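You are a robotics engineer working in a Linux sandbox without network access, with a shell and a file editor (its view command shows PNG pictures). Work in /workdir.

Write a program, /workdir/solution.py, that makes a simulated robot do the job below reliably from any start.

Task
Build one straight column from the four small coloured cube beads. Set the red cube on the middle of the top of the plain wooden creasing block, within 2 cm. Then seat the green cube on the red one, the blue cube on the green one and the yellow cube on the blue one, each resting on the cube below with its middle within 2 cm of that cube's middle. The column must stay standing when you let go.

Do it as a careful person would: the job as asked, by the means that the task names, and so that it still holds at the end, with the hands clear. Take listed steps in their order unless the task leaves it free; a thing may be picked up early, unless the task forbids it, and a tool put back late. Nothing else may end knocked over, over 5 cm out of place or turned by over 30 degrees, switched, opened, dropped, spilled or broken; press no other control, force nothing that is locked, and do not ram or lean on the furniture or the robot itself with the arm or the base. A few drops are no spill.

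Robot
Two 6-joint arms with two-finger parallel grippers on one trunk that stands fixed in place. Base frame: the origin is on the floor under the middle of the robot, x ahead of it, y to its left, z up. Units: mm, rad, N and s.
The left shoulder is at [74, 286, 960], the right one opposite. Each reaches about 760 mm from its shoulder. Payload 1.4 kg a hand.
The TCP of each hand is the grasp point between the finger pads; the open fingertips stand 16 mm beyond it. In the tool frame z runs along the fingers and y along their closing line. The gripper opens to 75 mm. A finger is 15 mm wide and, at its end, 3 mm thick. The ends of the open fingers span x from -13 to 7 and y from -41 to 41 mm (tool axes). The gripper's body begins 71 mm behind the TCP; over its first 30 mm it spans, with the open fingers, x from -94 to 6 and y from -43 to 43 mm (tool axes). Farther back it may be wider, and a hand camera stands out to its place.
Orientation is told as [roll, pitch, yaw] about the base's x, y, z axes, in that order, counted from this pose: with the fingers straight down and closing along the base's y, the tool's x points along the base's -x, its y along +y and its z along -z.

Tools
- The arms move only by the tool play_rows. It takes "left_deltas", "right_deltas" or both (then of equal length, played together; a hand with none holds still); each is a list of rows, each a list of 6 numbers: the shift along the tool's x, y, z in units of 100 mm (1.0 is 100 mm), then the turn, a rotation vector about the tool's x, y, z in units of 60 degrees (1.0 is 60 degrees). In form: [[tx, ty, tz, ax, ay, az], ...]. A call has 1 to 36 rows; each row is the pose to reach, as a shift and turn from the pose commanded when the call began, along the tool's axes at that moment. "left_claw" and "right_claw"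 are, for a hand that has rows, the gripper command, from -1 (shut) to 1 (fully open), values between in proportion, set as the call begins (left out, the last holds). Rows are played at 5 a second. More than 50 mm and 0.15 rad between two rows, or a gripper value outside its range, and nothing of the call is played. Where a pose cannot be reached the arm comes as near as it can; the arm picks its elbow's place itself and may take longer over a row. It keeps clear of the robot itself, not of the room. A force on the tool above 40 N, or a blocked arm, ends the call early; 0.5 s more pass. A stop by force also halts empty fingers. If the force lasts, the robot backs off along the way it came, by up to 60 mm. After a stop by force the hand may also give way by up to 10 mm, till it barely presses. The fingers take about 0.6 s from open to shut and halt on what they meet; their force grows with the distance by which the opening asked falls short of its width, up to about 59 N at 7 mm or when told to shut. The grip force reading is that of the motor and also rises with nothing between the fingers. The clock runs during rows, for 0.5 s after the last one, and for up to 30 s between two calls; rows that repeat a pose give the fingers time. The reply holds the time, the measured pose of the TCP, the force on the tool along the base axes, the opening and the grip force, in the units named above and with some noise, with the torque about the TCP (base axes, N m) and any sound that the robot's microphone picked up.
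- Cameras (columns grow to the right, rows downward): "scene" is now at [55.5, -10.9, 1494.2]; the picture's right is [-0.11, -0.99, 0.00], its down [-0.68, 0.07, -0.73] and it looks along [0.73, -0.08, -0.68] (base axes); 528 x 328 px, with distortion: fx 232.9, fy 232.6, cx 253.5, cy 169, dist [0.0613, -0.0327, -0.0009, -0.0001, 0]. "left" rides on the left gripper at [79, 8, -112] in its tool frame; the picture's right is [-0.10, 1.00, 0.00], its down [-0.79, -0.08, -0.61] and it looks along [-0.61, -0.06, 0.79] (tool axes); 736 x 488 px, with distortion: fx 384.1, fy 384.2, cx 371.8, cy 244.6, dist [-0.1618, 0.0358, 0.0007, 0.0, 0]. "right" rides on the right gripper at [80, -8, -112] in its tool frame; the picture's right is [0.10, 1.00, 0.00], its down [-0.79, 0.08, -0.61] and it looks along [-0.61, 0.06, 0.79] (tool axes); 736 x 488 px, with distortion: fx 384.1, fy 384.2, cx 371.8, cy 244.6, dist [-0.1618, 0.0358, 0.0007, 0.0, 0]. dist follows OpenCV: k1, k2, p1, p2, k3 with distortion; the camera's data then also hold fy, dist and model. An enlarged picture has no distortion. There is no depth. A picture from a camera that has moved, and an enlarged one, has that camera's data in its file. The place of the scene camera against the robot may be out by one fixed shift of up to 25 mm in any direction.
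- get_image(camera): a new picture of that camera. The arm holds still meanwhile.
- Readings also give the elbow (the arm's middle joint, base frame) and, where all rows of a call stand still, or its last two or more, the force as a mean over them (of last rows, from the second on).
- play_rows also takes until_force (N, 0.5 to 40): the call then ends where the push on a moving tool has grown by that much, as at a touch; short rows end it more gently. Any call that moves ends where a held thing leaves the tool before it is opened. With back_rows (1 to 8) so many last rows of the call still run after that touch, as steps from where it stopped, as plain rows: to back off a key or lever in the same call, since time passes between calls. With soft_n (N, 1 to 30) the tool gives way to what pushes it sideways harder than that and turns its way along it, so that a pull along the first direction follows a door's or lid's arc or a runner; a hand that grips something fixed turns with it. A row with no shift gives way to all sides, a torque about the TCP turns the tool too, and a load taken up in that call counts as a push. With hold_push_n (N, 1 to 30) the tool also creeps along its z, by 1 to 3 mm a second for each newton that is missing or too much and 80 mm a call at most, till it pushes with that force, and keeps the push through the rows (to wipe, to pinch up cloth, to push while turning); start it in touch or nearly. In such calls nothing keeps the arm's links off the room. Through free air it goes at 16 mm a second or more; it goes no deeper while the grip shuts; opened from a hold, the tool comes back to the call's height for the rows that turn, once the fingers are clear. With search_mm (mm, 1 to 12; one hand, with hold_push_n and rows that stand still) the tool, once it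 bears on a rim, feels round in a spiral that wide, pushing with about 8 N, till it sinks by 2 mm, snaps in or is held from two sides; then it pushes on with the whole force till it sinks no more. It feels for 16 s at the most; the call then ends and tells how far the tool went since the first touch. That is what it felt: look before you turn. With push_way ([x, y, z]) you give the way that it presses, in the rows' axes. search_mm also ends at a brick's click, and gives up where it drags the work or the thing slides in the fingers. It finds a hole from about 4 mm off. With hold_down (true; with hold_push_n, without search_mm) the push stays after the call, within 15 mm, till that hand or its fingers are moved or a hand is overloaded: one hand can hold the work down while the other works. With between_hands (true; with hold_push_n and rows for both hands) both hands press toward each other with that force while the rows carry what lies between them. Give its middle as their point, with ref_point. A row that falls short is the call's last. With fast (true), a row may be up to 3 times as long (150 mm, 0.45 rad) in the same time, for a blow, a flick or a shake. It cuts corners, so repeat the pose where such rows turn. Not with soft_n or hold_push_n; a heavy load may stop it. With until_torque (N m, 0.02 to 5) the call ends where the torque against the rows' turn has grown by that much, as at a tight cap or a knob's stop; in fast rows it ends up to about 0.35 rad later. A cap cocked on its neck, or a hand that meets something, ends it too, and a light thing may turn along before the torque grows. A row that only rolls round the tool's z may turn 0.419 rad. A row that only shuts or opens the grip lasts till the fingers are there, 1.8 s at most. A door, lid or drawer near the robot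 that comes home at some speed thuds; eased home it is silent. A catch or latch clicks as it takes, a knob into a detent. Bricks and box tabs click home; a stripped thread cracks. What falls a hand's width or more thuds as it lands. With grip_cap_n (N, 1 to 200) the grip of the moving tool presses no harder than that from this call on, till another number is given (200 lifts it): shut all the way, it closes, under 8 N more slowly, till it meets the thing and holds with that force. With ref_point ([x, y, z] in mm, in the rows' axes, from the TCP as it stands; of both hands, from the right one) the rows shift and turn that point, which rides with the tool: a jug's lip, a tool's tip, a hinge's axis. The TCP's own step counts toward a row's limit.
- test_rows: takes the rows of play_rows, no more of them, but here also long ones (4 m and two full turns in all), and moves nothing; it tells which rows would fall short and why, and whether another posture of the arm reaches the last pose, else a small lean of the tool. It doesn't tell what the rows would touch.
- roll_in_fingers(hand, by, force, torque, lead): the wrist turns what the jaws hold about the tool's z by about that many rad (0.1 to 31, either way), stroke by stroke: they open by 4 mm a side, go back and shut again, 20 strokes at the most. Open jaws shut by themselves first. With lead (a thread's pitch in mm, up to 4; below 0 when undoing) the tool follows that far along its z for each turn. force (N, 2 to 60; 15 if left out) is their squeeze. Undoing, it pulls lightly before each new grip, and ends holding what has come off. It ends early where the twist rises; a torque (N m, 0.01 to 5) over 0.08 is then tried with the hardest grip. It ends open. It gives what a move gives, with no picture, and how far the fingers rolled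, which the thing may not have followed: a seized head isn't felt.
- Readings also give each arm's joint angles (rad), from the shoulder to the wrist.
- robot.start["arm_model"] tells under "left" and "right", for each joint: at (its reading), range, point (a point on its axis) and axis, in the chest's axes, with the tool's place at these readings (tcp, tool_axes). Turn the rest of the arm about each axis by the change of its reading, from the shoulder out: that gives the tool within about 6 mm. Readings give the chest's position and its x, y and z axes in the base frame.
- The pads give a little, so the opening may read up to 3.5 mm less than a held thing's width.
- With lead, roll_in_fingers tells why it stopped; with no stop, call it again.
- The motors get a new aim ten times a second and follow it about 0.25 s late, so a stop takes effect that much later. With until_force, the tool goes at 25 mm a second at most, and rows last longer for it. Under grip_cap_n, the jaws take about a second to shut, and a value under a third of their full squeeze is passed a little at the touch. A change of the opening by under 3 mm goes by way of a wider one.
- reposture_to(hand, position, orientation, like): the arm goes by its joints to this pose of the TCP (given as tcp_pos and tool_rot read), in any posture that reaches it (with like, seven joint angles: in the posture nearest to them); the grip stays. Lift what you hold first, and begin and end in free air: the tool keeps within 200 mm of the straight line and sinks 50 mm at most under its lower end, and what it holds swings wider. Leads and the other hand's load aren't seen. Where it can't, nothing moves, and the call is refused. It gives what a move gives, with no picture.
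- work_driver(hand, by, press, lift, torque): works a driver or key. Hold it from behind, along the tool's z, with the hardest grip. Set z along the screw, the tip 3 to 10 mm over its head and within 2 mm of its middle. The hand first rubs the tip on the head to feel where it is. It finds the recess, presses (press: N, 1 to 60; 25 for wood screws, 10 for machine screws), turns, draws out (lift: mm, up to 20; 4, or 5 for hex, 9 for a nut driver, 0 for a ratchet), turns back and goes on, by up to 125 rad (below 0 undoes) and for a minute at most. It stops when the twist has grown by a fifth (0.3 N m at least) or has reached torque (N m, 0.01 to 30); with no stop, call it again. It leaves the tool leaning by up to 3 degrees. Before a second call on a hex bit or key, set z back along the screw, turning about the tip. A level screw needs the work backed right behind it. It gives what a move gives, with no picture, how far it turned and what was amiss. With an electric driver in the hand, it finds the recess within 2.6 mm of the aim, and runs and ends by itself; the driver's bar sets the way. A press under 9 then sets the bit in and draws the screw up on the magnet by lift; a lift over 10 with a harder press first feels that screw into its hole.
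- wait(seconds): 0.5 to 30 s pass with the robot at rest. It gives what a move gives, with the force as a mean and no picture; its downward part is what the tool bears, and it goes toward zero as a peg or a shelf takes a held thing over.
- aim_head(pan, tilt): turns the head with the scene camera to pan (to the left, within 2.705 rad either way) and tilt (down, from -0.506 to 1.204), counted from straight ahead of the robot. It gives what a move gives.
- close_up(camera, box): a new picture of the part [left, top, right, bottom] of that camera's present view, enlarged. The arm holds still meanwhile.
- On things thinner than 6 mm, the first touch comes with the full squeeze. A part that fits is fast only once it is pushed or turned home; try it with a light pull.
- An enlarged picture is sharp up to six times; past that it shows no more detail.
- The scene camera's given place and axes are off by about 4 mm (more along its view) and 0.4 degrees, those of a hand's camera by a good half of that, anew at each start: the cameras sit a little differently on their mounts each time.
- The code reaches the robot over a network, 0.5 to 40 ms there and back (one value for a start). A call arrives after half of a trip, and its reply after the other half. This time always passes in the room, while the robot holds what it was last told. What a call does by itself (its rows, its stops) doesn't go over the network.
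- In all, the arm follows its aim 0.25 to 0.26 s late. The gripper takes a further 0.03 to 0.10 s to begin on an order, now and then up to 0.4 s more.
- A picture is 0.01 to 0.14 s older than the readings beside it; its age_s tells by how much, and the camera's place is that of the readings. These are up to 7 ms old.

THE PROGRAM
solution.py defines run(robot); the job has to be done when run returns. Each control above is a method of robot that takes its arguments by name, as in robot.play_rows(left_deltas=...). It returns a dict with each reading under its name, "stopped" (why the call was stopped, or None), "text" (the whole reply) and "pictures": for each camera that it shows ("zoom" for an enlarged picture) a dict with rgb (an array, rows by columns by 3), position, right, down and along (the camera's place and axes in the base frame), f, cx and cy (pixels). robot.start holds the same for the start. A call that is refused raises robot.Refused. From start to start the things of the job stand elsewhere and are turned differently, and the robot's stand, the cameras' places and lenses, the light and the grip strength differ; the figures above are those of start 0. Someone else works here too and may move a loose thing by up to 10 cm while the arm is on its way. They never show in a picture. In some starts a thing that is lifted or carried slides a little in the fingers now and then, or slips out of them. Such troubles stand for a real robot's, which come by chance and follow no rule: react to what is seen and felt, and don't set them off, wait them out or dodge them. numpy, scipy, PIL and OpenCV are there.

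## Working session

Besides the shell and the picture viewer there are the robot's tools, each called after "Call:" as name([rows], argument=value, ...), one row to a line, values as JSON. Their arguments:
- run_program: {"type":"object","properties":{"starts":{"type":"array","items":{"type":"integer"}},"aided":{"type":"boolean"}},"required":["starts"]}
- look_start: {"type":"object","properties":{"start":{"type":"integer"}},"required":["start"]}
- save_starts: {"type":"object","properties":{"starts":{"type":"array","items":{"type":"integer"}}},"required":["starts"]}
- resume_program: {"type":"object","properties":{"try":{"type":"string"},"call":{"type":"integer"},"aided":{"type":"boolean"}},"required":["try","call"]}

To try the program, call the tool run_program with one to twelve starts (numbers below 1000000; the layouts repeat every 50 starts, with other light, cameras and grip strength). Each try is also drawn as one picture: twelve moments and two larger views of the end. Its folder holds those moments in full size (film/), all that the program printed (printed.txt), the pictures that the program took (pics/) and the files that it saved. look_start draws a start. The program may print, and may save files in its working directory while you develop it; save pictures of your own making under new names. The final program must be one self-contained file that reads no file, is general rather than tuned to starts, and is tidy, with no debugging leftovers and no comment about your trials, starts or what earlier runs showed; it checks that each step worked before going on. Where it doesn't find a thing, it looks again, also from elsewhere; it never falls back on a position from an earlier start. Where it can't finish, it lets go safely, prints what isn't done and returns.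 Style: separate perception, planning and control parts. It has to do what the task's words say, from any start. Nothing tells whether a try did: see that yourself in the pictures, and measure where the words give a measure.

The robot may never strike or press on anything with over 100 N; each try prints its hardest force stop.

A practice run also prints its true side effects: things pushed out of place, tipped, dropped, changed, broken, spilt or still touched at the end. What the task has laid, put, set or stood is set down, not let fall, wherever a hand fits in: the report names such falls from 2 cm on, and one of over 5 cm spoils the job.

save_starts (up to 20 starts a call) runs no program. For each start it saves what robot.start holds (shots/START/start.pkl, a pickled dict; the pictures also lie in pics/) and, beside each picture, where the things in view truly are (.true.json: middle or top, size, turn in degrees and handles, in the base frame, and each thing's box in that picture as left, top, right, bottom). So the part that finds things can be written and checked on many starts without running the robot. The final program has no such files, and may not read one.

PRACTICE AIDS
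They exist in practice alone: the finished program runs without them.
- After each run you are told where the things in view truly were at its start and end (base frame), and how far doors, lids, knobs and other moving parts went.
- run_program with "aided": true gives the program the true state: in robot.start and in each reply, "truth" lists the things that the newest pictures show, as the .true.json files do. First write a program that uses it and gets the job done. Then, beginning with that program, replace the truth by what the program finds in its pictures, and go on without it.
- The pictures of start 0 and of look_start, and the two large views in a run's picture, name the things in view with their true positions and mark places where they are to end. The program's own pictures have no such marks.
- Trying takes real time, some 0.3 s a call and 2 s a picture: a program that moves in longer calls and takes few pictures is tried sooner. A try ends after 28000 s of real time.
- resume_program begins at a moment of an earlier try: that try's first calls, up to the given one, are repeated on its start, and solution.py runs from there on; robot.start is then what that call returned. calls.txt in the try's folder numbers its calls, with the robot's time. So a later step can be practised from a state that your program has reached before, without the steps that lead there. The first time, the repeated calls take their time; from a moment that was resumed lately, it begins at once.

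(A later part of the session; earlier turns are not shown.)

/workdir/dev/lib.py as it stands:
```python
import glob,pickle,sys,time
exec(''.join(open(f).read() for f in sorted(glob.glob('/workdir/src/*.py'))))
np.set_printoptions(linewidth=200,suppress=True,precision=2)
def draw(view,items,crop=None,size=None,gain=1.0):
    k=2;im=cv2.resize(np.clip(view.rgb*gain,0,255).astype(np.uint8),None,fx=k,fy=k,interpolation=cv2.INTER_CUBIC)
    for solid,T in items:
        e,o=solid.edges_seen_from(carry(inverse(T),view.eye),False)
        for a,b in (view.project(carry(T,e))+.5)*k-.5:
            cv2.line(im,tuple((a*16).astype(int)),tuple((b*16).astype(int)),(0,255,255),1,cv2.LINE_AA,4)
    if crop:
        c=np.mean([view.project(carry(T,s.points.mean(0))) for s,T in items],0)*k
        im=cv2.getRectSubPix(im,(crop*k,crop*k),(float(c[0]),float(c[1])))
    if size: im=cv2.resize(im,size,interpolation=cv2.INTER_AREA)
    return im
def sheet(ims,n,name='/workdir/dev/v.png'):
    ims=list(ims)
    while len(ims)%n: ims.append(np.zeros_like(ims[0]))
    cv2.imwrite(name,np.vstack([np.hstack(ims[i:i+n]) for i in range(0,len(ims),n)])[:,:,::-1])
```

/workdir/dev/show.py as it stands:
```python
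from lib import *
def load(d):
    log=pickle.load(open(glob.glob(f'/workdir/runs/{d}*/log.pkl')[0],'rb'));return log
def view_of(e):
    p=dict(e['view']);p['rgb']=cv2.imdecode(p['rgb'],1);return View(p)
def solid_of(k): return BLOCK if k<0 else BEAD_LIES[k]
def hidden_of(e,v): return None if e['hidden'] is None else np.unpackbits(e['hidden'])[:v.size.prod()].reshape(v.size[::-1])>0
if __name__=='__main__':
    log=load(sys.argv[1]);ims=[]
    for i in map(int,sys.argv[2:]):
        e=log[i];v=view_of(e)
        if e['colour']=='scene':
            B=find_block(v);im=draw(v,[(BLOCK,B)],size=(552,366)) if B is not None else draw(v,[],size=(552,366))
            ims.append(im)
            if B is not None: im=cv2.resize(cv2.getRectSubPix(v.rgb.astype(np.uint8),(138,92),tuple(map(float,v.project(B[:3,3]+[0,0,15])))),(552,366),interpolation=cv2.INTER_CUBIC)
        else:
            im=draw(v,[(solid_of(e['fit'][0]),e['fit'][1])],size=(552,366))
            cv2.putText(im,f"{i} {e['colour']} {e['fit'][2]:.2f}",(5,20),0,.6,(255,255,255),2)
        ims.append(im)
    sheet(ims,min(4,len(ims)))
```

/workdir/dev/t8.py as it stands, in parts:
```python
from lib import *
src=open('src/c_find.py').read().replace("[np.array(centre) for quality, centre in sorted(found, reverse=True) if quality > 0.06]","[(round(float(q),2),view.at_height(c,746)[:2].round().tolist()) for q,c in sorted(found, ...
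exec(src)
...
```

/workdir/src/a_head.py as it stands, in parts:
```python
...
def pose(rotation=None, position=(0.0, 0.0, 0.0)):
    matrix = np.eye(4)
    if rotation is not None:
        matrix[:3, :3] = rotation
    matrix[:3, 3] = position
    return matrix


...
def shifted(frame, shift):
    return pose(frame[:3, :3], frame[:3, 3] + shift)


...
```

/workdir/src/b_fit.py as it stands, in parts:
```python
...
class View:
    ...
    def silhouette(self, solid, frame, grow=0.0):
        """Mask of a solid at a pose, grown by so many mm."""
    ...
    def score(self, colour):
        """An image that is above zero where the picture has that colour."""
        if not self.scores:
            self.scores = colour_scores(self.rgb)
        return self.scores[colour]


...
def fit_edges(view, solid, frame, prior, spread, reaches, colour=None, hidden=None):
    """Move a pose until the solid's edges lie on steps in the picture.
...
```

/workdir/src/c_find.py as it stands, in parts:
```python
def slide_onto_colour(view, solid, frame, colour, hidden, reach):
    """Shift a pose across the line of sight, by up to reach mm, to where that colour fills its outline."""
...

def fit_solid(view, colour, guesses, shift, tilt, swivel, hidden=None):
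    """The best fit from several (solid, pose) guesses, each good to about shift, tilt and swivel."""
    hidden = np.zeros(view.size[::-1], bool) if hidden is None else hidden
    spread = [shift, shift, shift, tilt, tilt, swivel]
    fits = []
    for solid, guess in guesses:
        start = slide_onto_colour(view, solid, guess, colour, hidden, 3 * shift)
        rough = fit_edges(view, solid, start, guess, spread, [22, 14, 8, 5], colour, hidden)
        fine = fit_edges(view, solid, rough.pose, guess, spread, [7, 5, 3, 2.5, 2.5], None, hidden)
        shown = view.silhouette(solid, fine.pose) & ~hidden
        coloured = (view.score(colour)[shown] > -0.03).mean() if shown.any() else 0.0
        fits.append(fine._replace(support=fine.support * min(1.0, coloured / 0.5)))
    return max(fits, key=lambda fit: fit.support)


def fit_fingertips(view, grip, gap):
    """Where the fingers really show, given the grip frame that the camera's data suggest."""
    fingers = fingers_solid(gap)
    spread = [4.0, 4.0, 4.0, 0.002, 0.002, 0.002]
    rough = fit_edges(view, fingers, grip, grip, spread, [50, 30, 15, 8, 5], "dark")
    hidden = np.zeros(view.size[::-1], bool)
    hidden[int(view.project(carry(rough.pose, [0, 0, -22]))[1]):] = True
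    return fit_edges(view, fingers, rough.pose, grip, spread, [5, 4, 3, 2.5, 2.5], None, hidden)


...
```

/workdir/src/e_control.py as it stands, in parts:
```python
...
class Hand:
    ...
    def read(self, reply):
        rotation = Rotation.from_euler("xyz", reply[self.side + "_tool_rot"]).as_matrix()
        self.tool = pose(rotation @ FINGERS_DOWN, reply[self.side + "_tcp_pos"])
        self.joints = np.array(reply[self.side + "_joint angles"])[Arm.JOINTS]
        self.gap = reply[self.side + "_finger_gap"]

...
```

```bash
cd /workdir && grep -v "^  left\|^  right" runs/009_start39/printed.txt | cut -c1-200 | head -90
```

```text
SURVEY#0 block [332.   48.7] 119 column [] loose {'red': [410.0, -43.0, 746.0], 'green': [424.0, -83.0, 746.0], 'blue': [402.0, -177.0, 746.0], 'yellow': [563.0, -159.0, 746.0]}
plan red direct right cost 1.5 radial 434 lean 40 swing -11 skew 0
plan red fetch right cost 0.8 radial 434 lean 20 swing -11 skew 0
calibrate right True [-0.7 -0.4 -4.1]
    fit#1 red k0 sup 0.91 at [405.7 -29.3 763.7] d [-4.6 14.2 17.7] tilt [-5.5 -1.4] drot [ 0.9 -5.6  8.9] f770
    fit#2 red k0 sup 0.88 at [405.6 -29.3 764. ] d [-0.1  0.   0.3] tilt [-6.3 -1.6] drot [ 0.2 -0.8 -0.3] f2093
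plan red direct right cost 1.9 radial 439 lean 41 swing -5 skew -0
    fit#3 red k0 sup 0.82 at [405.5 -27.3 765.9] d [-0.1  2.   1.9] tilt [-6.1 -2.4] drot [0.7 0.2 1. ] f2146
  > error [-1.9 -3.2 41.7] rot [-1.1  0.5 -1.4]
    fit#4 red k0 sup 0.88 at [404.  -30.3 764.8] d [-1.5 -3.  -1.1] tilt [-6.3 -2.1] drot [-0.2 -0.2 -0.6] f2243
  > error [ 2.6  0.8 17.7] rot [0.  0.5 0.4]
    fit#5 red k0 sup 0.94 at [402.7 -30.9 764.8] d [-1.2 -0.5  0. ] tilt [-6.4 -1.9] drot [-0.1 -0.1 -0.4] f2235
  > error [ 3.  -0.4  8.3] rot [ 0.2 -0.2  0.5]
    fit#6 red k0 sup 0.88 at [401.8 -30.7 765. ] d [-0.9  0.2  0.2] tilt [-6.4 -1.9] drot [-0.1 -0.   0. ] f2271
  > error [ 0.  -0.7  2.9] rot [ 0.2 -0.1  0.5]
    fit#7 red k0 sup 0.92 at [401.4 -30.6 765. ] d [-0.4  0.1 -0. ] tilt [-6.4 -1.9] drot [ 0.  -0.   0.1] f2257
  > error [-0.9 -0.8 -0.4] rot [0.2 0.1 0.5]
    fit#8 red k0 sup 0.93 at [397.4 -34.2 788.1] d [ 0.7 -0.5  0.3] tilt [-5.4 -1.3] drot [0.1 0.1 0.4] f2257
    fit#9 red k0 sup 0.92 at [332.7  50.7 820.9] d [-0.3 -0.2  0.1] tilt [-0.1 -0.5] drot [0.1 0.  0.1] f2275
    fit#10 wood k-1 sup 0.87 at [324.3  69.3 779.5] d [-7.8 20.6 15.5] tilt [-5.7 -2.4] drot [ 2.4 -5.7  0.5] f555
    fit#11 wood k-1 sup 0.92 at [325.2  69.4 779.4] d [ 0.9  0.1 -0.1] tilt [-3.3 -2.7] drot [0.1 2.2 2.1] f1005
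    fit#12 red k0 sup 0.94 at [324.5  67.1 819.3] d [ 0.2  0.2 -0.1] tilt [-3.2 -2.7] drot [-0.1  0.   0.1] f2254
    fit#13 wood k-1 sup 0.94 at [324.3  69.6 781.8] d [-0.9  0.2  2.4] tilt [-3.8 -3. ] drot [ 0.3 -0.4 -0.2] f1000
  > error [ 1.8 -1.9 31.4] rot [ 0.1  0.7 -0. ]
    fit#14 red k0 sup 0.44 at [325.4  70.6 800.2] d [ 2.7  1.7 -0.6] tilt [-1.1 -1.8] drot [-1.5  2.6  0.2] f2254
    fit#15 red k0 sup 0.70 at [328.2  72.4 799.1] d [ 5.6  3.6 -1.7] tilt [-4.8 -3.9] drot [-14.4  23.3   0.7] f2254
    fit#16 wood k-1 sup 0.92 at [322.   68.8 780.9] d [-2.3 -0.8 -0.9] tilt [-4.5 -3.2] drot [ 0.2 -0.7 -0.4] f993
  > error [ 8.9 -0.  11.5] rot [ 0.5 -0.7  0.7]
    fit#17 red k0 sup 0.95 at [315.   61.9 796.6] d [-5.4 -3.5  1.8] tilt [-3.9 -2.5] drot [-0.6  1.  -0.4] f2257
    fit#18 wood k-1 sup 0.92 at [321.8  69.3 782.7] d [-0.2  0.5  1.8] tilt [-4.6 -3.2] drot [ 0.  -0.1 -0.1] f1057
  > error [-8.3 -2.7  8.8] rot [-0.2  0.9  0.3]
    fit#19 red k0 sup 0.64 at [321.8  69.  802. ] d [-1.1 -0.7  0.4] tilt [-3.  -2.4] drot [-0.9  1.3  0.2] f2254
    fit#20 red k0 sup 0.70 at [328.4  73.1 800. ] d [ 5.5  3.5 -1.7] tilt [-5.3 -3.8] drot [-14.3  23.5   0.3] f2254
    fit#21 wood k-1 sup 0.93 at [323.9  67.6 781. ] d [ 2.1 -1.7 -1.7] tilt [-4.5 -3.2] drot [ 0.   0.1 -0.2] f971
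  > error [ 8.5  2.6 12.3] rot [ 0.1 -1.   0.3]
    fit#22 red k0 sup 0.93 at [314.7  63.8 797.8] d [-5.5 -3.5  1.7] tilt [-4.2 -2.7] drot [-0.5  0.9 -0.1] f2257
    fit#23 wood k-1 sup 0.91 at [321.7  69.7 782.5] d [-2.2  2.   1.5] tilt [-4.5 -3.2] drot [-0.   0.   0.2] f1056
  > error [-7.5 -1.3 10.1] rot [-0.2  0.5  0.3]
    fit#24 red k0 sup 0.94 at [322.   70.1 802.3] d [-0.1 -0.1 -0. ] tilt [-4.4 -3.3] drot [-0.1  0.2  0.1] f2254
    fit#25 wood k-1 sup 0.93 at [323.9  67.6 781. ] d [ 2.2 -2.1 -1.5] tilt [-4.5 -3.2] drot [ 0.   0.  -0.3] f970
  > error [ 1.7  3.3 15.2] rot [0.1 0.  0.5]
    fit#26 red k0 sup 0.93 at [322.8  65.9 792.2] d [0. 0. 0.] tilt [-4.2 -2.7] drot [ 0.1 -0.1  0. ] f2254
    fit#27 wood k-1 sup 0.92 at [322.9  67.1 780.8] d [-1.  -0.5 -0.2] tilt [-4.4 -3.2] drot [-0.   0.1 -0. ] f989
  > error [ 0.4 -0.8  5.5] rot [-0.2  0.4 -0.2]
    fit#28 red k0 sup 0.93 at [321.1  66.5 788.8] d [-0.1 -0.1  0. ] tilt [-4.  -2.5] drot [-0.1  0.  -0.1] f2254
    fit#29 wood k-1 sup 0.91 at [321.3  68.  781. ] d [-1.5  0.9  0.2] tilt [-4.5 -3.2] drot [ 0.  -0.1  0.2] f988
  > error [-0.2 -1.1  1.8] rot [-0.3  0.8 -0.3]
    fit#30 red k0 sup 0.94 at [320.6  66.8 787.9] d [-0. -0.  0.] tilt [-4.1 -2.5] drot [-0.1 -0.  -0. ] f2254
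    fit#31 wood k-1 sup 0.92 at [320.6  68.3 781.2] d [-0.7  0.3  0.2] tilt [-4.5 -3.3] drot [ 0.  -0.   0.1] f979
  > error [-0.1 -1.2  0.7] rot [-0.4  0.8 -0.6]
    fit#32 red k0 sup 0.93 at [322.   68.6 787.6] d [ 0.  0. -0.] tilt [-4.4 -3. ] drot [0.1 0.  0.1] f2254
    fit#33 wood k-1 sup 0.92 at [320.7  68.2 780.8] d [ 0.1 -0.1 -0.4] tilt [-4.5 -3.2] drot [-0.1  0.  -0. ] f961
  > error [ 2.  -0.4  0.6] rot [-0.1  0.2 -0.5]
    fit#34 red k0 sup 0.94 at [319.8  66.2 788.4] d [-0.1 -0.   0. ] tilt [-4.3 -2.4] drot [-0.1 -0.  -0.1] f2254
    fit#35 wood k-1 sup 0.92 at [320.7  68.8 781.8] d [0.1 0.6 1. ] tilt [-4.5 -3.3] drot [ 0.1 -0.   0. ] f984
  > error [-1.5 -1.7  0.7] rot [-0.6  0.6 -0.6]
    fit#36 red k0 sup 0.93 at [318.9  65.3 792.9] d [ 0.2  0.1 -0.1] tilt [-4.2 -2.3] drot [0.1 0.  0.2] f2254
    fit#37 wood k-1 sup 0.92 at [321.9  69.3 782.2] d [1.1 0.5 0.4] tilt [-4.5 -3.2] drot [-0.1  0.  -0. ] f1002
  > error [-3.6 -1.8  5.1] rot [-0.6  0.8 -0.3]
    fit#38 red k0 sup 0.93 at [320.9  69.5 796.7] d [-0. -0.  0.] tilt [-4.2 -2.5] drot [-0.1  0.  -0.1] f2254
    fit#39 wood k-1 sup 0.92 at [321.7  68.8 780.9] d [-0.1 -0.6 -1.3] tilt [-4.3 -3.1] drot [-0.1  0.2  0. ] f977
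  > error [1.2 1.2 9.8] rot [-0.5  0.4 -0.7]
    fit#40 red k0 sup 0.94 at [320.5  66.9 789.4] d [-0.1 -0.   0. ] tilt [-4.1 -2.3] drot [ 0. -0. -0.] f2254
    fit#41 wood k-1 sup 0.93 at [322.   67.7 780.9] d [ 0.2 -1.   0. ] tilt [-4.4 -3.2] drot [ 0.1 -0.1 -0.1] f983
  > error [-0.8  0.2  2.6] rot [-0.6  0.7 -0.8]
    fit#42 red k0 sup 0.94 at [321.   67.2 787.5] d [-0. -0.  0.] tilt [-4.2 -2.3] drot [-0. -0.  0.] f2254
    fit#43 wood k-1 sup 0.92 at [322.2  67.5 780.9] d [ 0.2 -0.2 -0.1] tilt [-4.4 -3.2] drot [ 0.  -0.  -0.1] f980
  > error [-0.5  0.3  0.7] rot [-0.6  0.7 -0.7]
    fit#44 red k0 sup 0.95 at [321.2  67.1 787.5] d [ 0. -0. -0.] tilt [-4.2 -2.3] drot [-0.  -0.  -0.1] f2254
    fit#45 wood k-1 sup 0.91 at [322.2  67.4 780.8] d [ 0.  -0.1 -0.1] tilt [-4.4 -3.2] drot [ 0. -0.  0.] f980
  > error [-0.4  0.4  0.7] rot [-0.7  0.6 -0.9]
    fit#46 red k0 sup 0.90 at [321.7  67.4 787.3] d [ 0.1  0.  -0. ] tilt [-4.3 -2.5] drot [ 0.  -0.   0.1] f2254
    fit#47 wood k-1 sup 0.93 at [322.7  67.4 780.7] d [ 0.4 -0.  -0.1] tilt [-3.8 -2.8] drot [-0.4  0.6 -0.1] f974
  > error [-0.3  0.5  0.6] rot [-0.5 -0.2 -0.7]
    fit#48 red k0 sup 0.90 at [323.5  71.6 788.4] d [1.7 4.2 1.1] tilt [-4.7 -3.5] drot [ 1.  -0.5  0.2] f2206
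    fit#49 wood k-1 sup 0.92 at [324.4  72.2 781.6] d [1.7 4.8 0.8] tilt [-4.6 -3.2] drot [ 0.4 -0.7 -0. ] f984
seated red [-0.4  0.   0.9] 0.92
Looking again, as the right arm was stopped: it fell short.
SURVEY#50 block [331.7  51.2] 119 column [array([333. ,  51.9])] loose {'green': [424.0, -83.0, 746.0], 'blue': [402.0, -177.0, 746.0], 'yellow': [564.0, -159.0, 746.0]}
plan green direct right cost 1.4 radial 424 lean 35 swing -36 skew 0
plan green fetch right cost 0.8 radial 424 lean 20 swing -36 skew 0
    fit#51 green k0 sup 0.92 at [419.8 -68.4 758.8] d [-4.4 14.5 12.8] tilt [-4.9 -1.1] drot [ 1.2 -4.9 -1.5] f723
    fit#52 green k0 sup 0.95 at [419.2 -68.4 759.5] d [-0.6  0.   0.7] tilt [-5.3 -1.2] drot [ 0.1 -0.4 -0.1] f2027
plan green direct right cost 1.5 radial 427 lean 40 swing -40 skew 0
    fit#53 green k0 sup 0.87 at [416.6 -66.6 762.3] d [-2.7  1.8  2.8] tilt [-5.2 -1.7] drot [0.5 0.1 0. ] f2124
  > error [ 0.8 -3.  39.4] rot [-0.7  0.1 -0.1]
    fit#54 green k0 sup 0.93 at [414.4 -67.1 761.5] d [-2.1 -0.5 -0.8] tilt [-5.  -1.7] drot [ 0.   0.2 -0.2] f2212
  > error [ 0.5  0.8 19.4] rot [-0.1 -0.4  0.3]
    fit#55 green k0 sup 0.93 at [414.7 -70.1 761.2] d [ 0.3 -3.  -0.3] tilt [-4.9 -1.6] drot [-0.1  0.1 -0.3] f2235
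  > error [0.8 0.8 7.8] rot [-0.1 -0.2  0. ]
```

```bash
cd /workdir && rm -f dev/v.png && python3 dev/show.py 009 11 14 15 19 20 21 23 25
```

```text
(no output)
```

View /workdir/dev/v.png

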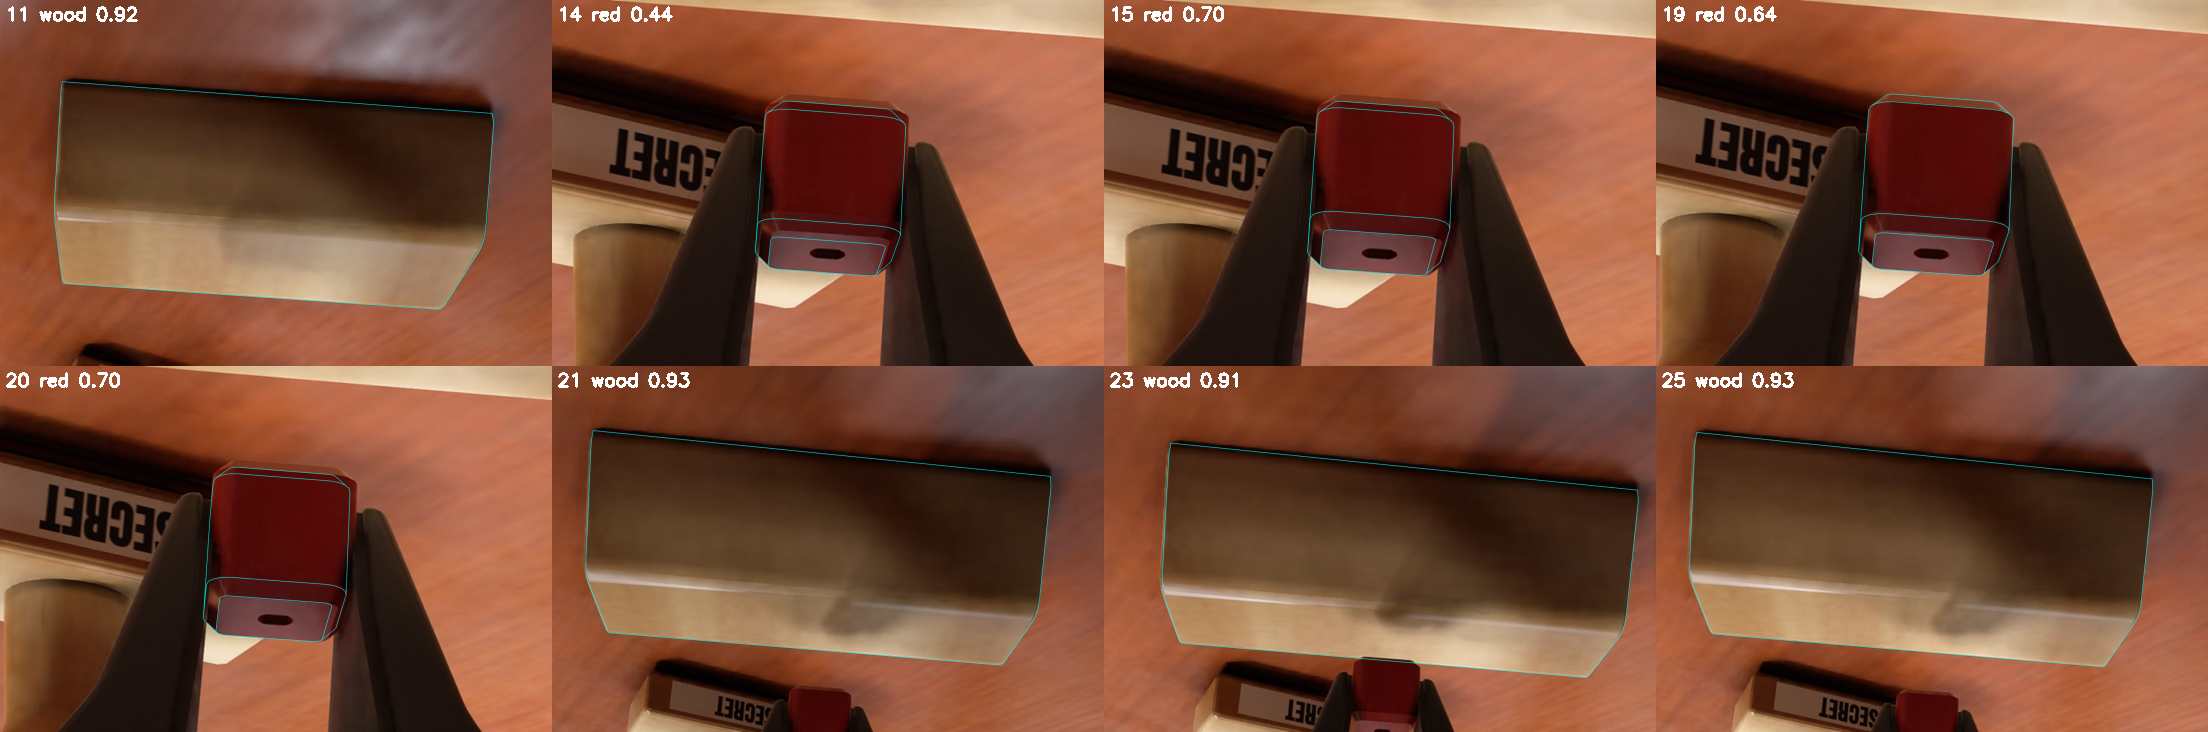

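```bash
cd /workdir && python3 - <<'E'
import re
p='src/c_find.py';s=open(p).read()
old=s[s.index('def fit_solid('):s.index('def fit_fingertips')]
new='''def fit_solid(view, colour, guesses, shift, tilt, swivel, hidden):
    """The best fit from several (solid, pose) guesses, each good to about shift, tilt and swivel."""
    spread = [shift, shift, shift, tilt, tilt, swivel]

    def polish(solid, start, guess):
        fit = fit_edges(view, solid, start, guess, spread, [7, 5, 3, 2.5, 2.5], None, hidden)
        shown = view.silhouette(solid, fit.pose) & ~hidden
        coloured = (view.score(colour)[shown] > -0.03).mean() if shown.any() else 0.0
        return fit._replace(support=fit.support * min(1.0, coloured / 0.5)), guess

    tries = []
    for solid, guess in guesses:
        slid = slide_onto_colour(view, solid, guess, colour, hidden, 3 * shift)
        outlined = fit_edges(view, solid, slid, guess, spread, [22, 14, 8, 5], colour, hidden).pose
        tries += [polish(solid, start, guess) for start in (guess, slid, outlined)]
    # A fit may have caught a chamfer's edge for the outline, so it is tried nearer and farther too.
    fit, guess = max(tries, key=lambda attempt: attempt[0].support)
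    sight = fit.pose[:3, 3] - view.eye
    tries += [polish(fit.solid, shifted(fit.pose, part * sight), guess) for part in (-0.05, -0.025, 0.025)]
    return max((fit for fit, _ in tries), key=lambda fit: fit.support)


'''
s=s.replace(old,new);open(p,'w').write(s)
E
cat > dev/t10.py <<'E'
from show import *
log=load(sys.argv[1]);tt=0;n=0
for i,e in enumerate(log):
    if e['colour']=='scene': continue
    v=view_of(e);h=hidden_of(e,v);t=time.time()
    f=fit_solid(v,e['colour'],[(solid_of(k),p) for k,p in e['guesses']],*e['spread'],h);tt+=time.time()-t;n+=1
    d=f.pose[:3,3]-e['fit'][1][:3,3]
    if np.linalg.norm(d)>0.4 or f.support<.8: print(i,e['colour'],f"{e['fit'][2]:.2f}->{f.support:.2f}",d,f.pose[:3,3]-e['guesses'][0][1][:3,3])
print(tt/n)
E
python3 dev/t10.py 009
```

```text
14 red 0.44->0.96 [-2.65 -1.72  0.64] [ 0.03  0.   -0.01]
15 red 0.70->0.96 [-5.53 -3.56  1.71] [ 0.03  0.   -0.01]
19 red 0.64->0.96 [ 0.98  0.65 -0.36] [-0.08 -0.05 -0.  ]
20 red 0.70->0.96 [-5.56 -3.53  1.67] [-0.08 -0.05 -0.  ]
59 green 0.49->0.96 [-1.84  0.22  0.27] [ 0.46 -0.99  0.29]
60 green 0.69->0.96 [-6.29  0.6   1.76] [ 0.46 -0.99  0.29]
0.24522026487298915
```

```bash
cd /workdir && grep -n -B4 -A6 "Looking again, as the right" runs/009_start39/printed.txt | cut -c1-220; grep "> error\|seated\|SURVEY" runs/009_start39/printed.txt | sed -n 24,50p | cut -c1-150; sed -n 1,3p runs/009_start39/calls.txt | cut -c1-300; grep -n "aim_head" runs/009_start39/calls.txt | head
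```

```text
110-    fit#49 wood k-1 sup 0.92 at [324.4  72.2 781.6] d [1.7 4.8 0.8] tilt [-4.6 -3.2] drot [ 0.4 -0.7 -0. ] f984
111-seated red [-0.4  0.   0.9] 0.92
112-  right n6 at [318.5  61.9 905.3] moved [-0.4 -0.2 93.5] lag [ -2.2  -2.2 -10.1] lean 38 gap 29.3 load [-0.2 -1.  -1.   1.  -0.3 -1. ]
113-  right n21 at [ 349.6 -436.9  996.1] moved [  31.2 -498.7   90.8] lag [0. 0. 0.] lean 26 gap 29.3 load [-1. -1. -1.  1. -1. -1.]
114:Looking again, as the right arm was stopped: it fell short.
115-  right n4 at [ 340.1 -403.1  984.9] moved [ -9.5  33.8 -11.2] lag [ 0.1 -3.1 -0.1] lean 26 gap 29.3 load [ 1. -1.  1. -1.  1.  1.]
116-SURVEY#50 block [331.7  51.2] 119 column [array([333. ,  51.9])] loose {'green': [424.0, -83.0, 746.0], 'blue': [402.0, -177.0, 746.0], 'yellow': [564.0, -159.0, 746.0]}
117-plan green direct right cost 1.4 radial 424 lean 35 swing -36 skew 0
118-plan green fetch right cost 0.8 radial 424 lean 20 swing -36 skew 0
119-  right n15 at [423.3 -83.9 891.5] moved [ 83.2 319.2 -93.4] lag [ 0.1 -1.1  1.5] lean 35 gap 29.3 load [ 1.  1.  1. -1.  1.  1.]
120-  right n6 at [426.9 -80.5 809.3] moved [  3.6   3.5 -82.3] lag [3.7 2.4 6.3] lean 35 gap 29.3 load [ 0.6  1.   1.  -1.   1.   0. ]
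seated red [-0.4  0.   0.9] 0.92
SURVEY#50 block [331.7  51.2] 119 column [array([333. ,  51.9])] loose {'green': [424.0, -83.0, 746.0], 'blue': [402.0, -177.0, 746.0], 'yellow': [564
  > error [ 0.8 -3.  39.4] rot [-0.7  0.1 -0.1]
  > error [ 0.5  0.8 19.4] rot [-0.1 -0.4  0.3]
  > error [0.8 0.8 7.8] rot [-0.1 -0.2  0. ]
  > error [1.3 1.5 3.9] rot [ 0.2 -0.3 -0.1]
  > error [0.3 0.3 1. ] rot [ 0.  -0.2 -0.4]
  > error [-0.9 -1.2 -0.6] rot [-0.2 -0.1 -0.5]
  > error [ 1.6  1.  33.6] rot [0.2 0.  0.4]
  > error [ 2.4  0.4 12.7] rot [-0.5  0.1 -0.4]
  > error [ 0.5 -0.6  4.6] rot [-0.8  0.  -0.9]
  > error [-1.  -0.2  1.3] rot [-0.6 -0.7 -0.5]
  > error [-1.4 -0.3  0.5] rot [-0.2 -0.9 -0.3]
seated green [-1.7 -0.3  0.9] 0.87
SURVEY#76 block [331.7  51.2] 119 column [] loose {'green': [338.0, 53.0, 770.0], 'blue': [402.0, -177.0, 746.0], 'yellow': [564.0, -159.0, 746.0]}
SURVEY#77 block [331.7  51.2] 119 column [] loose {'green': [338.0, 53.0, 770.0], 'blue': [402.0, -177.0, 746.0], 'yellow': [564.0, -159.0, 746.0]}
SURVEY#78 block [331.7  51.2] 119 column [] loose {'green': [338.0, 53.0, 770.0], 'blue': [402.0, -177.0, 746.0], 'yellow': [564.0, -159.0, 746.0]}
SURVEY#79 block [331.7  51.2] 119 column [] loose {'green': [338.0, 53.0, 770.0], 'blue': [402.0, -177.0, 746.0], 'yellow': [564.0, -159.0, 746.0]}
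SURVEY#80 block [331.7  51.2] 119 column [] loose {'green': [338.0, 53.0, 770.0], 'blue': [402.0, -177.0, 746.0], 'yellow': [564.0, -159.0, 746.0]}
SURVEY#81 block [331.7  51.2] 119 column [] loose {'green': [338.0, 53.0, 770.0], 'blue': [402.0, -177.0, 746.0], 'yellow': [564.0, -159.0, 746.0]}
SURVEY#82 block [331.7  51.2] 119 column [] loose {'green': [338.0, 53.0, 770.0], 'blue': [402.0, -177.0, 746.0], 'yellow': [564.0, -159.0, 746.0]}
SURVEY#83 block [331.7  51.2] 119 column [] loose {'green': [338.0, 53.0, 770.0], 'blue': [402.0, -177.0, 746.0], 'yellow': [564.0, -159.0, 746.0]}
SURVEY#84 block [331.7  51.2] 119 column [] loose {'green': [338.0, 53.0, 770.0], 'blue': [402.0, -177.0, 746.0], 'yellow': [564.0, -159.0, 746.0]}
1 1.2 s play_rows
2 4.7 s play_rows
3 7.8 s play_rows
4:4 9.1 s aim_head
92:92 71.6 s aim_head
144:144 118.0 s aim_head
150:150 120.3 s aim_head
156:156 122.8 s aim_head
162:162 125.0 s aim_head
168:168 127.4 s aim_head
174:174 129.9 s aim_head
180:180 132.3 s aim_head
186:186 134.7 s aim_head
```

```bash
cd /workdir && grep -n -E "^  (left|right) n(1[0-9]|2[0-9]|3[0-9]|[89]) " runs/009_start39/printed.txt | cut -c1-170; ls runs/009_start39 runs/009_start39/film | head -30; sed -n 86,93p runs/009_start39/calls.txt
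```

```text
2:  left n15 at [340.8 401.6 983.8] moved [ 22.9 331.8  77.4] lag [ 0.8  1.6 -1.2] lean 25 gap 75.0 load [-1. -1.  1.  1. -1. -1.]
3:  right n13 at [ 337.  -399.3  982.4] moved [  56.7 -223.8  -26.8] lag [-3.   0.7 -2.6] lean 25 gap 75.0 load [-1. -1.  1. -1. -1. -1.]
7:  right n16 at [406.4 -47.2 889.8] moved [ 69.4 352.1 -92.5] lag [-3.5 -3.5 -0.2] lean 39 gap 75.0 load [ 1.  1.  1. -1.  1.  1.]
32:  right n8 at [332.5  47.7 858.7] moved [-66.1  81.7  11.5] lag [ 1.8 -0.2  2.9] lean 35 gap 11.6 load [ 1.  1. -1.  1.  1.  1.]
113:  right n21 at [ 349.6 -436.9  996.1] moved [  31.2 -498.7   90.8] lag [0. 0. 0.] lean 26 gap 29.3 load [-1. -1. -1.  1. -1. -1.]
119:  right n15 at [423.3 -83.9 891.5] moved [ 83.2 319.2 -93.4] lag [ 0.1 -1.1  1.5] lean 35 gap 29.3 load [ 1.  1.  1. -1.  1.  1.]
147:  right n11 at [325.8  44.1 857.6] moved [-82.  119.1  10.4] lag [-0.2 -3.6  3. ] lean 34 gap 11.7 load [ 1.  1. -1.  1. -1. -1.]
178:  right n20 at [ 341.9 -401.5  984.2] moved [  24.2 -468.3   82.3] lag [ 1.9 -1.5 -0.8] lean 25 gap 30.5 load [-1. -1. -1.  1. -1. -1.]
runs/009_start39:
calls.txt
film
film.png
log.pkl
pics
printed.txt
solution.py

runs/009_start39/film:
00_0s.png
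01_16s.png
02_29s.png
03_46s.png
04_63s.png
05_79s.png
06_93s.png
07_111s.png
08_120s.png
09_127s.png
10_132s.png
11_137s.png
86 62.6 s play_rows
87 62.6 s close_up
88 62.7 s close_up
89 64.5 s play_rows
90 69.3 s play_rows
91 70.6 s play_rows
92 71.6 s aim_head
93 71.6 s get_image
```

```bash
cd /workdir && python3 - <<'E'
import json,glob,collections
import numpy as np
D=collections.defaultdict(list)
for f in sorted(glob.glob('shots/*/pics/*scene*.true.json')):
    t=json.load(open(f))
    for e in (t if isinstance(t,list) else t.get('things',t)):
        D[e['name']].append(e)
for k,v in D.items():
    key='middle' if 'middle' in v[0] else 'top'
    P=np.array([e.get('middle',e.get('top')) for e in v]);print(k,len(v),key,P.min(0),P.max(0),v[0].get('size'))
E
```

```text
Traceback (most recent call last):
  File "<stdin>", line 10, in <module>
TypeError: '<=' not supported between instances of 'NoneType' and 'NoneType'
```

View /workdir/runs/009_start39/film/06_93s.png

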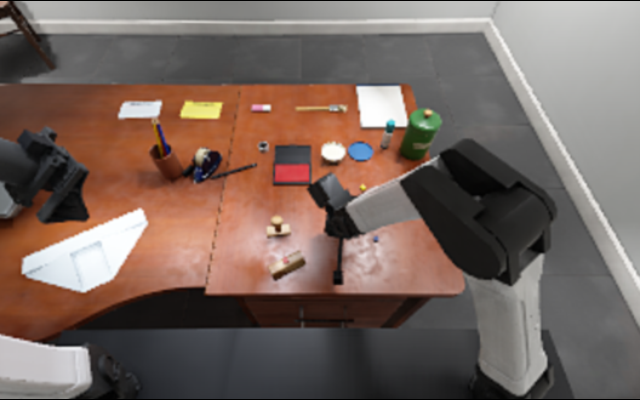

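```bash
cd /workdir && python3 - <<'E'
import json,glob,collections
import numpy as np
D=collections.defaultdict(list)
for f in sorted(glob.glob('shots/*/pics/*scene*.true.json')):
    t=json.load(open(f))
    for e in (t if isinstance(t,list) else t.get('things',t)):
        D[e['name']].append(e)
for k,v in D.items():
    key=[a for a in v[0] if 'mid' in a or 'top' in a]
    try:
        P=np.array([e[key[0]] for e in v]);print(k,len(v),key[0],P.min(0),P.max(0),[v[0][a] for a in v[0] if 'size' in a])
    except Exception as ex: print(k,v[0])
E
```

```text
bead 155 foot_top_z [740. 752.] [740. 752.] [[12.0, 12.0, 12.0]]
creasing block 40 foot_top_z [740. 764.] [740. 764.] [[85.0, 34.0, 24.0]]
rubber stamp 38 foot_top_z [740. 814.] [740. 814.] [[60.0, 30.0, 74.0]]
ink pad 25 foot_top_z [740. 753.] [740. 753.] [[110.0, 72.0, 13.0]]
black pen 20 foot_top_z [739. 751.] [739. 751.] [[10.0, 10.0, 126.0]]
paste tub 13 foot_top_z [740. 770.] [740. 770.] [[70.0, 68.0, 30.0]]
pen cap 22 foot_top_z [739. 751.] [739. 751.] [[10.0, 10.0, 40.0]]
sticker tin lid 14 foot_top_z [846. 890.] [846. 890.] [[85.0, 85.0, 44.0]]
paste tub lid 7 foot_top_z [740. 747.] [740. 747.] [[75.0, 75.0, 7.0]]
tape spool 11 foot_top_z [772. 796.] [772. 796.] [[24.0, 24.0, 36.0]]
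tape roll 18 foot_top_z [758. 809.] [758. 809.] [[60.0, 51.0, 19.0]]
glue stick 7 foot_top_z [740. 830.] [740. 830.] [[25.0, 25.0, 90.0]]
folded note 14 top_z 761.0 761.0 []
eraser 11 foot_top_z [740. 759.] [740. 759.] [[36.0, 11.0, 19.0]]
colored pencil 24 foot_top_z [745. 907.] [745. 910.] [[8.0, 7.0, 175.0]]
pencil pot 10 foot_top_z [740. 835.] [740. 835.] [[60.0, 60.0, 95.0]]
tape dispenser 15 foot_top_z [740. 796.] [740. 796.] [[118.0, 57.0, 56.0]]
glue stick cap 8 foot_top_z [806. 837.] [806. 837.] [[25.0, 25.0, 31.0]]
sticker tin 7 foot_top_z [740. 860.] [740. 860.] [[80.0, 80.0, 120.0]]
ink pad lid {'name': 'ink pad lid', 'centre': [679.0, 90.0, 743.0], 'handles': [[718.0, 90.0, 746.0]], 'moves': 'turns', 'axis': [0.0, 1.0, 0.0], 'pivot': [641.0, 90.0, 748.0], 'now': 178.0, 'shut_open': [0.0, 178.0], 'box': [242, 75, 252, 79]}
top desk pedestal drawer {'name': 'top desk pedestal drawer', 'centre': [428.0, 0.0, 522.0], 'handles': [[247.0, 0.0, 534.0]], 'moves': 'slides', 'axis': [-1.0, 0.0, 0.0], 'now': 0.0, 'shut_open': [0.0, 325.0], 'box': [206, 181, 326, 210]}
used-up tape core 3 foot_top_z [740. 759.] [740. 759.] [[29.0, 28.0, 19.0]]
pencil 10 foot_top_z [745. 910.] [745. 910.] [[8.0, 7.0, 175.0]]
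crayon case lid {'name': 'crayon case lid', 'centre': [562.0, 825.0, 781.0], 'handles': [[499.0, 851.0, 778.0]], 'moves': 'turns', 'axis': [0.03, 1.0, 0.0], 'pivot': [626.0, 823.0, 776.0], 'now': -0.0, 'shut_open': [0.0, 115.0]}
```

```bash
cd /workdir && python3 - <<'E'
import json,glob,collections
import numpy as np
D=collections.defaultdict(list)
for f in sorted(glob.glob('shots/*/pics/*.true.json')):
    t=json.load(open(f))
    for e in (t if isinstance(t,list) else t.get('things',t)):
        D[e['name']].append(e)
print(D['bead'][0])
for k in ('rubber stamp','ink pad','black pen','pen cap','paste tub','glue stick','sticker tin','pencil pot','colored pencil','pencil','tape dispenser','creasing block'):
    P=np.array([e['centre'] for e in D[k]]);print(k,len(P),P.min(0),P.max(0))
E
```

```text
{'name': 'bead', 'centre': [416.0, -156.0, 746.0], 'size': [12.0, 12.0, 12.0], 'yaw': -24.0, 'tilt': 0, 'foot_top_z': [740.0, 752.0], 'box': [204, 220, 218, 236]}
rubber stamp 114 [ 409. -102.  777.] [570. 329. 777.]
ink pad 75 [604.  40. 746.] [704. 140. 746.]
black pen 60 [618. 204. 745.] [718. 304. 745.]
pen cap 66 [596. 259. 745.] [696. 359. 745.]
paste tub 39 [670. -80. 755.] [770.  20. 755.]
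glue stick 21 [ 715. -240.  785.] [ 815. -140.  785.]
sticker tin 21 [ 695. -322.  800.] [ 795. -222.  800.]
pencil pot 30 [661. 381. 788.] [711. 481. 788.]
colored pencil 72 [629. 373. 826.] [729. 481. 827.]
pencil 30 [679. 389. 827.] [729. 489. 827.]
tape dispenser 45 [632. 288. 768.] [732. 389. 768.]
creasing block 120 [ 317. -261.  752.] [537. 201. 752.]
```

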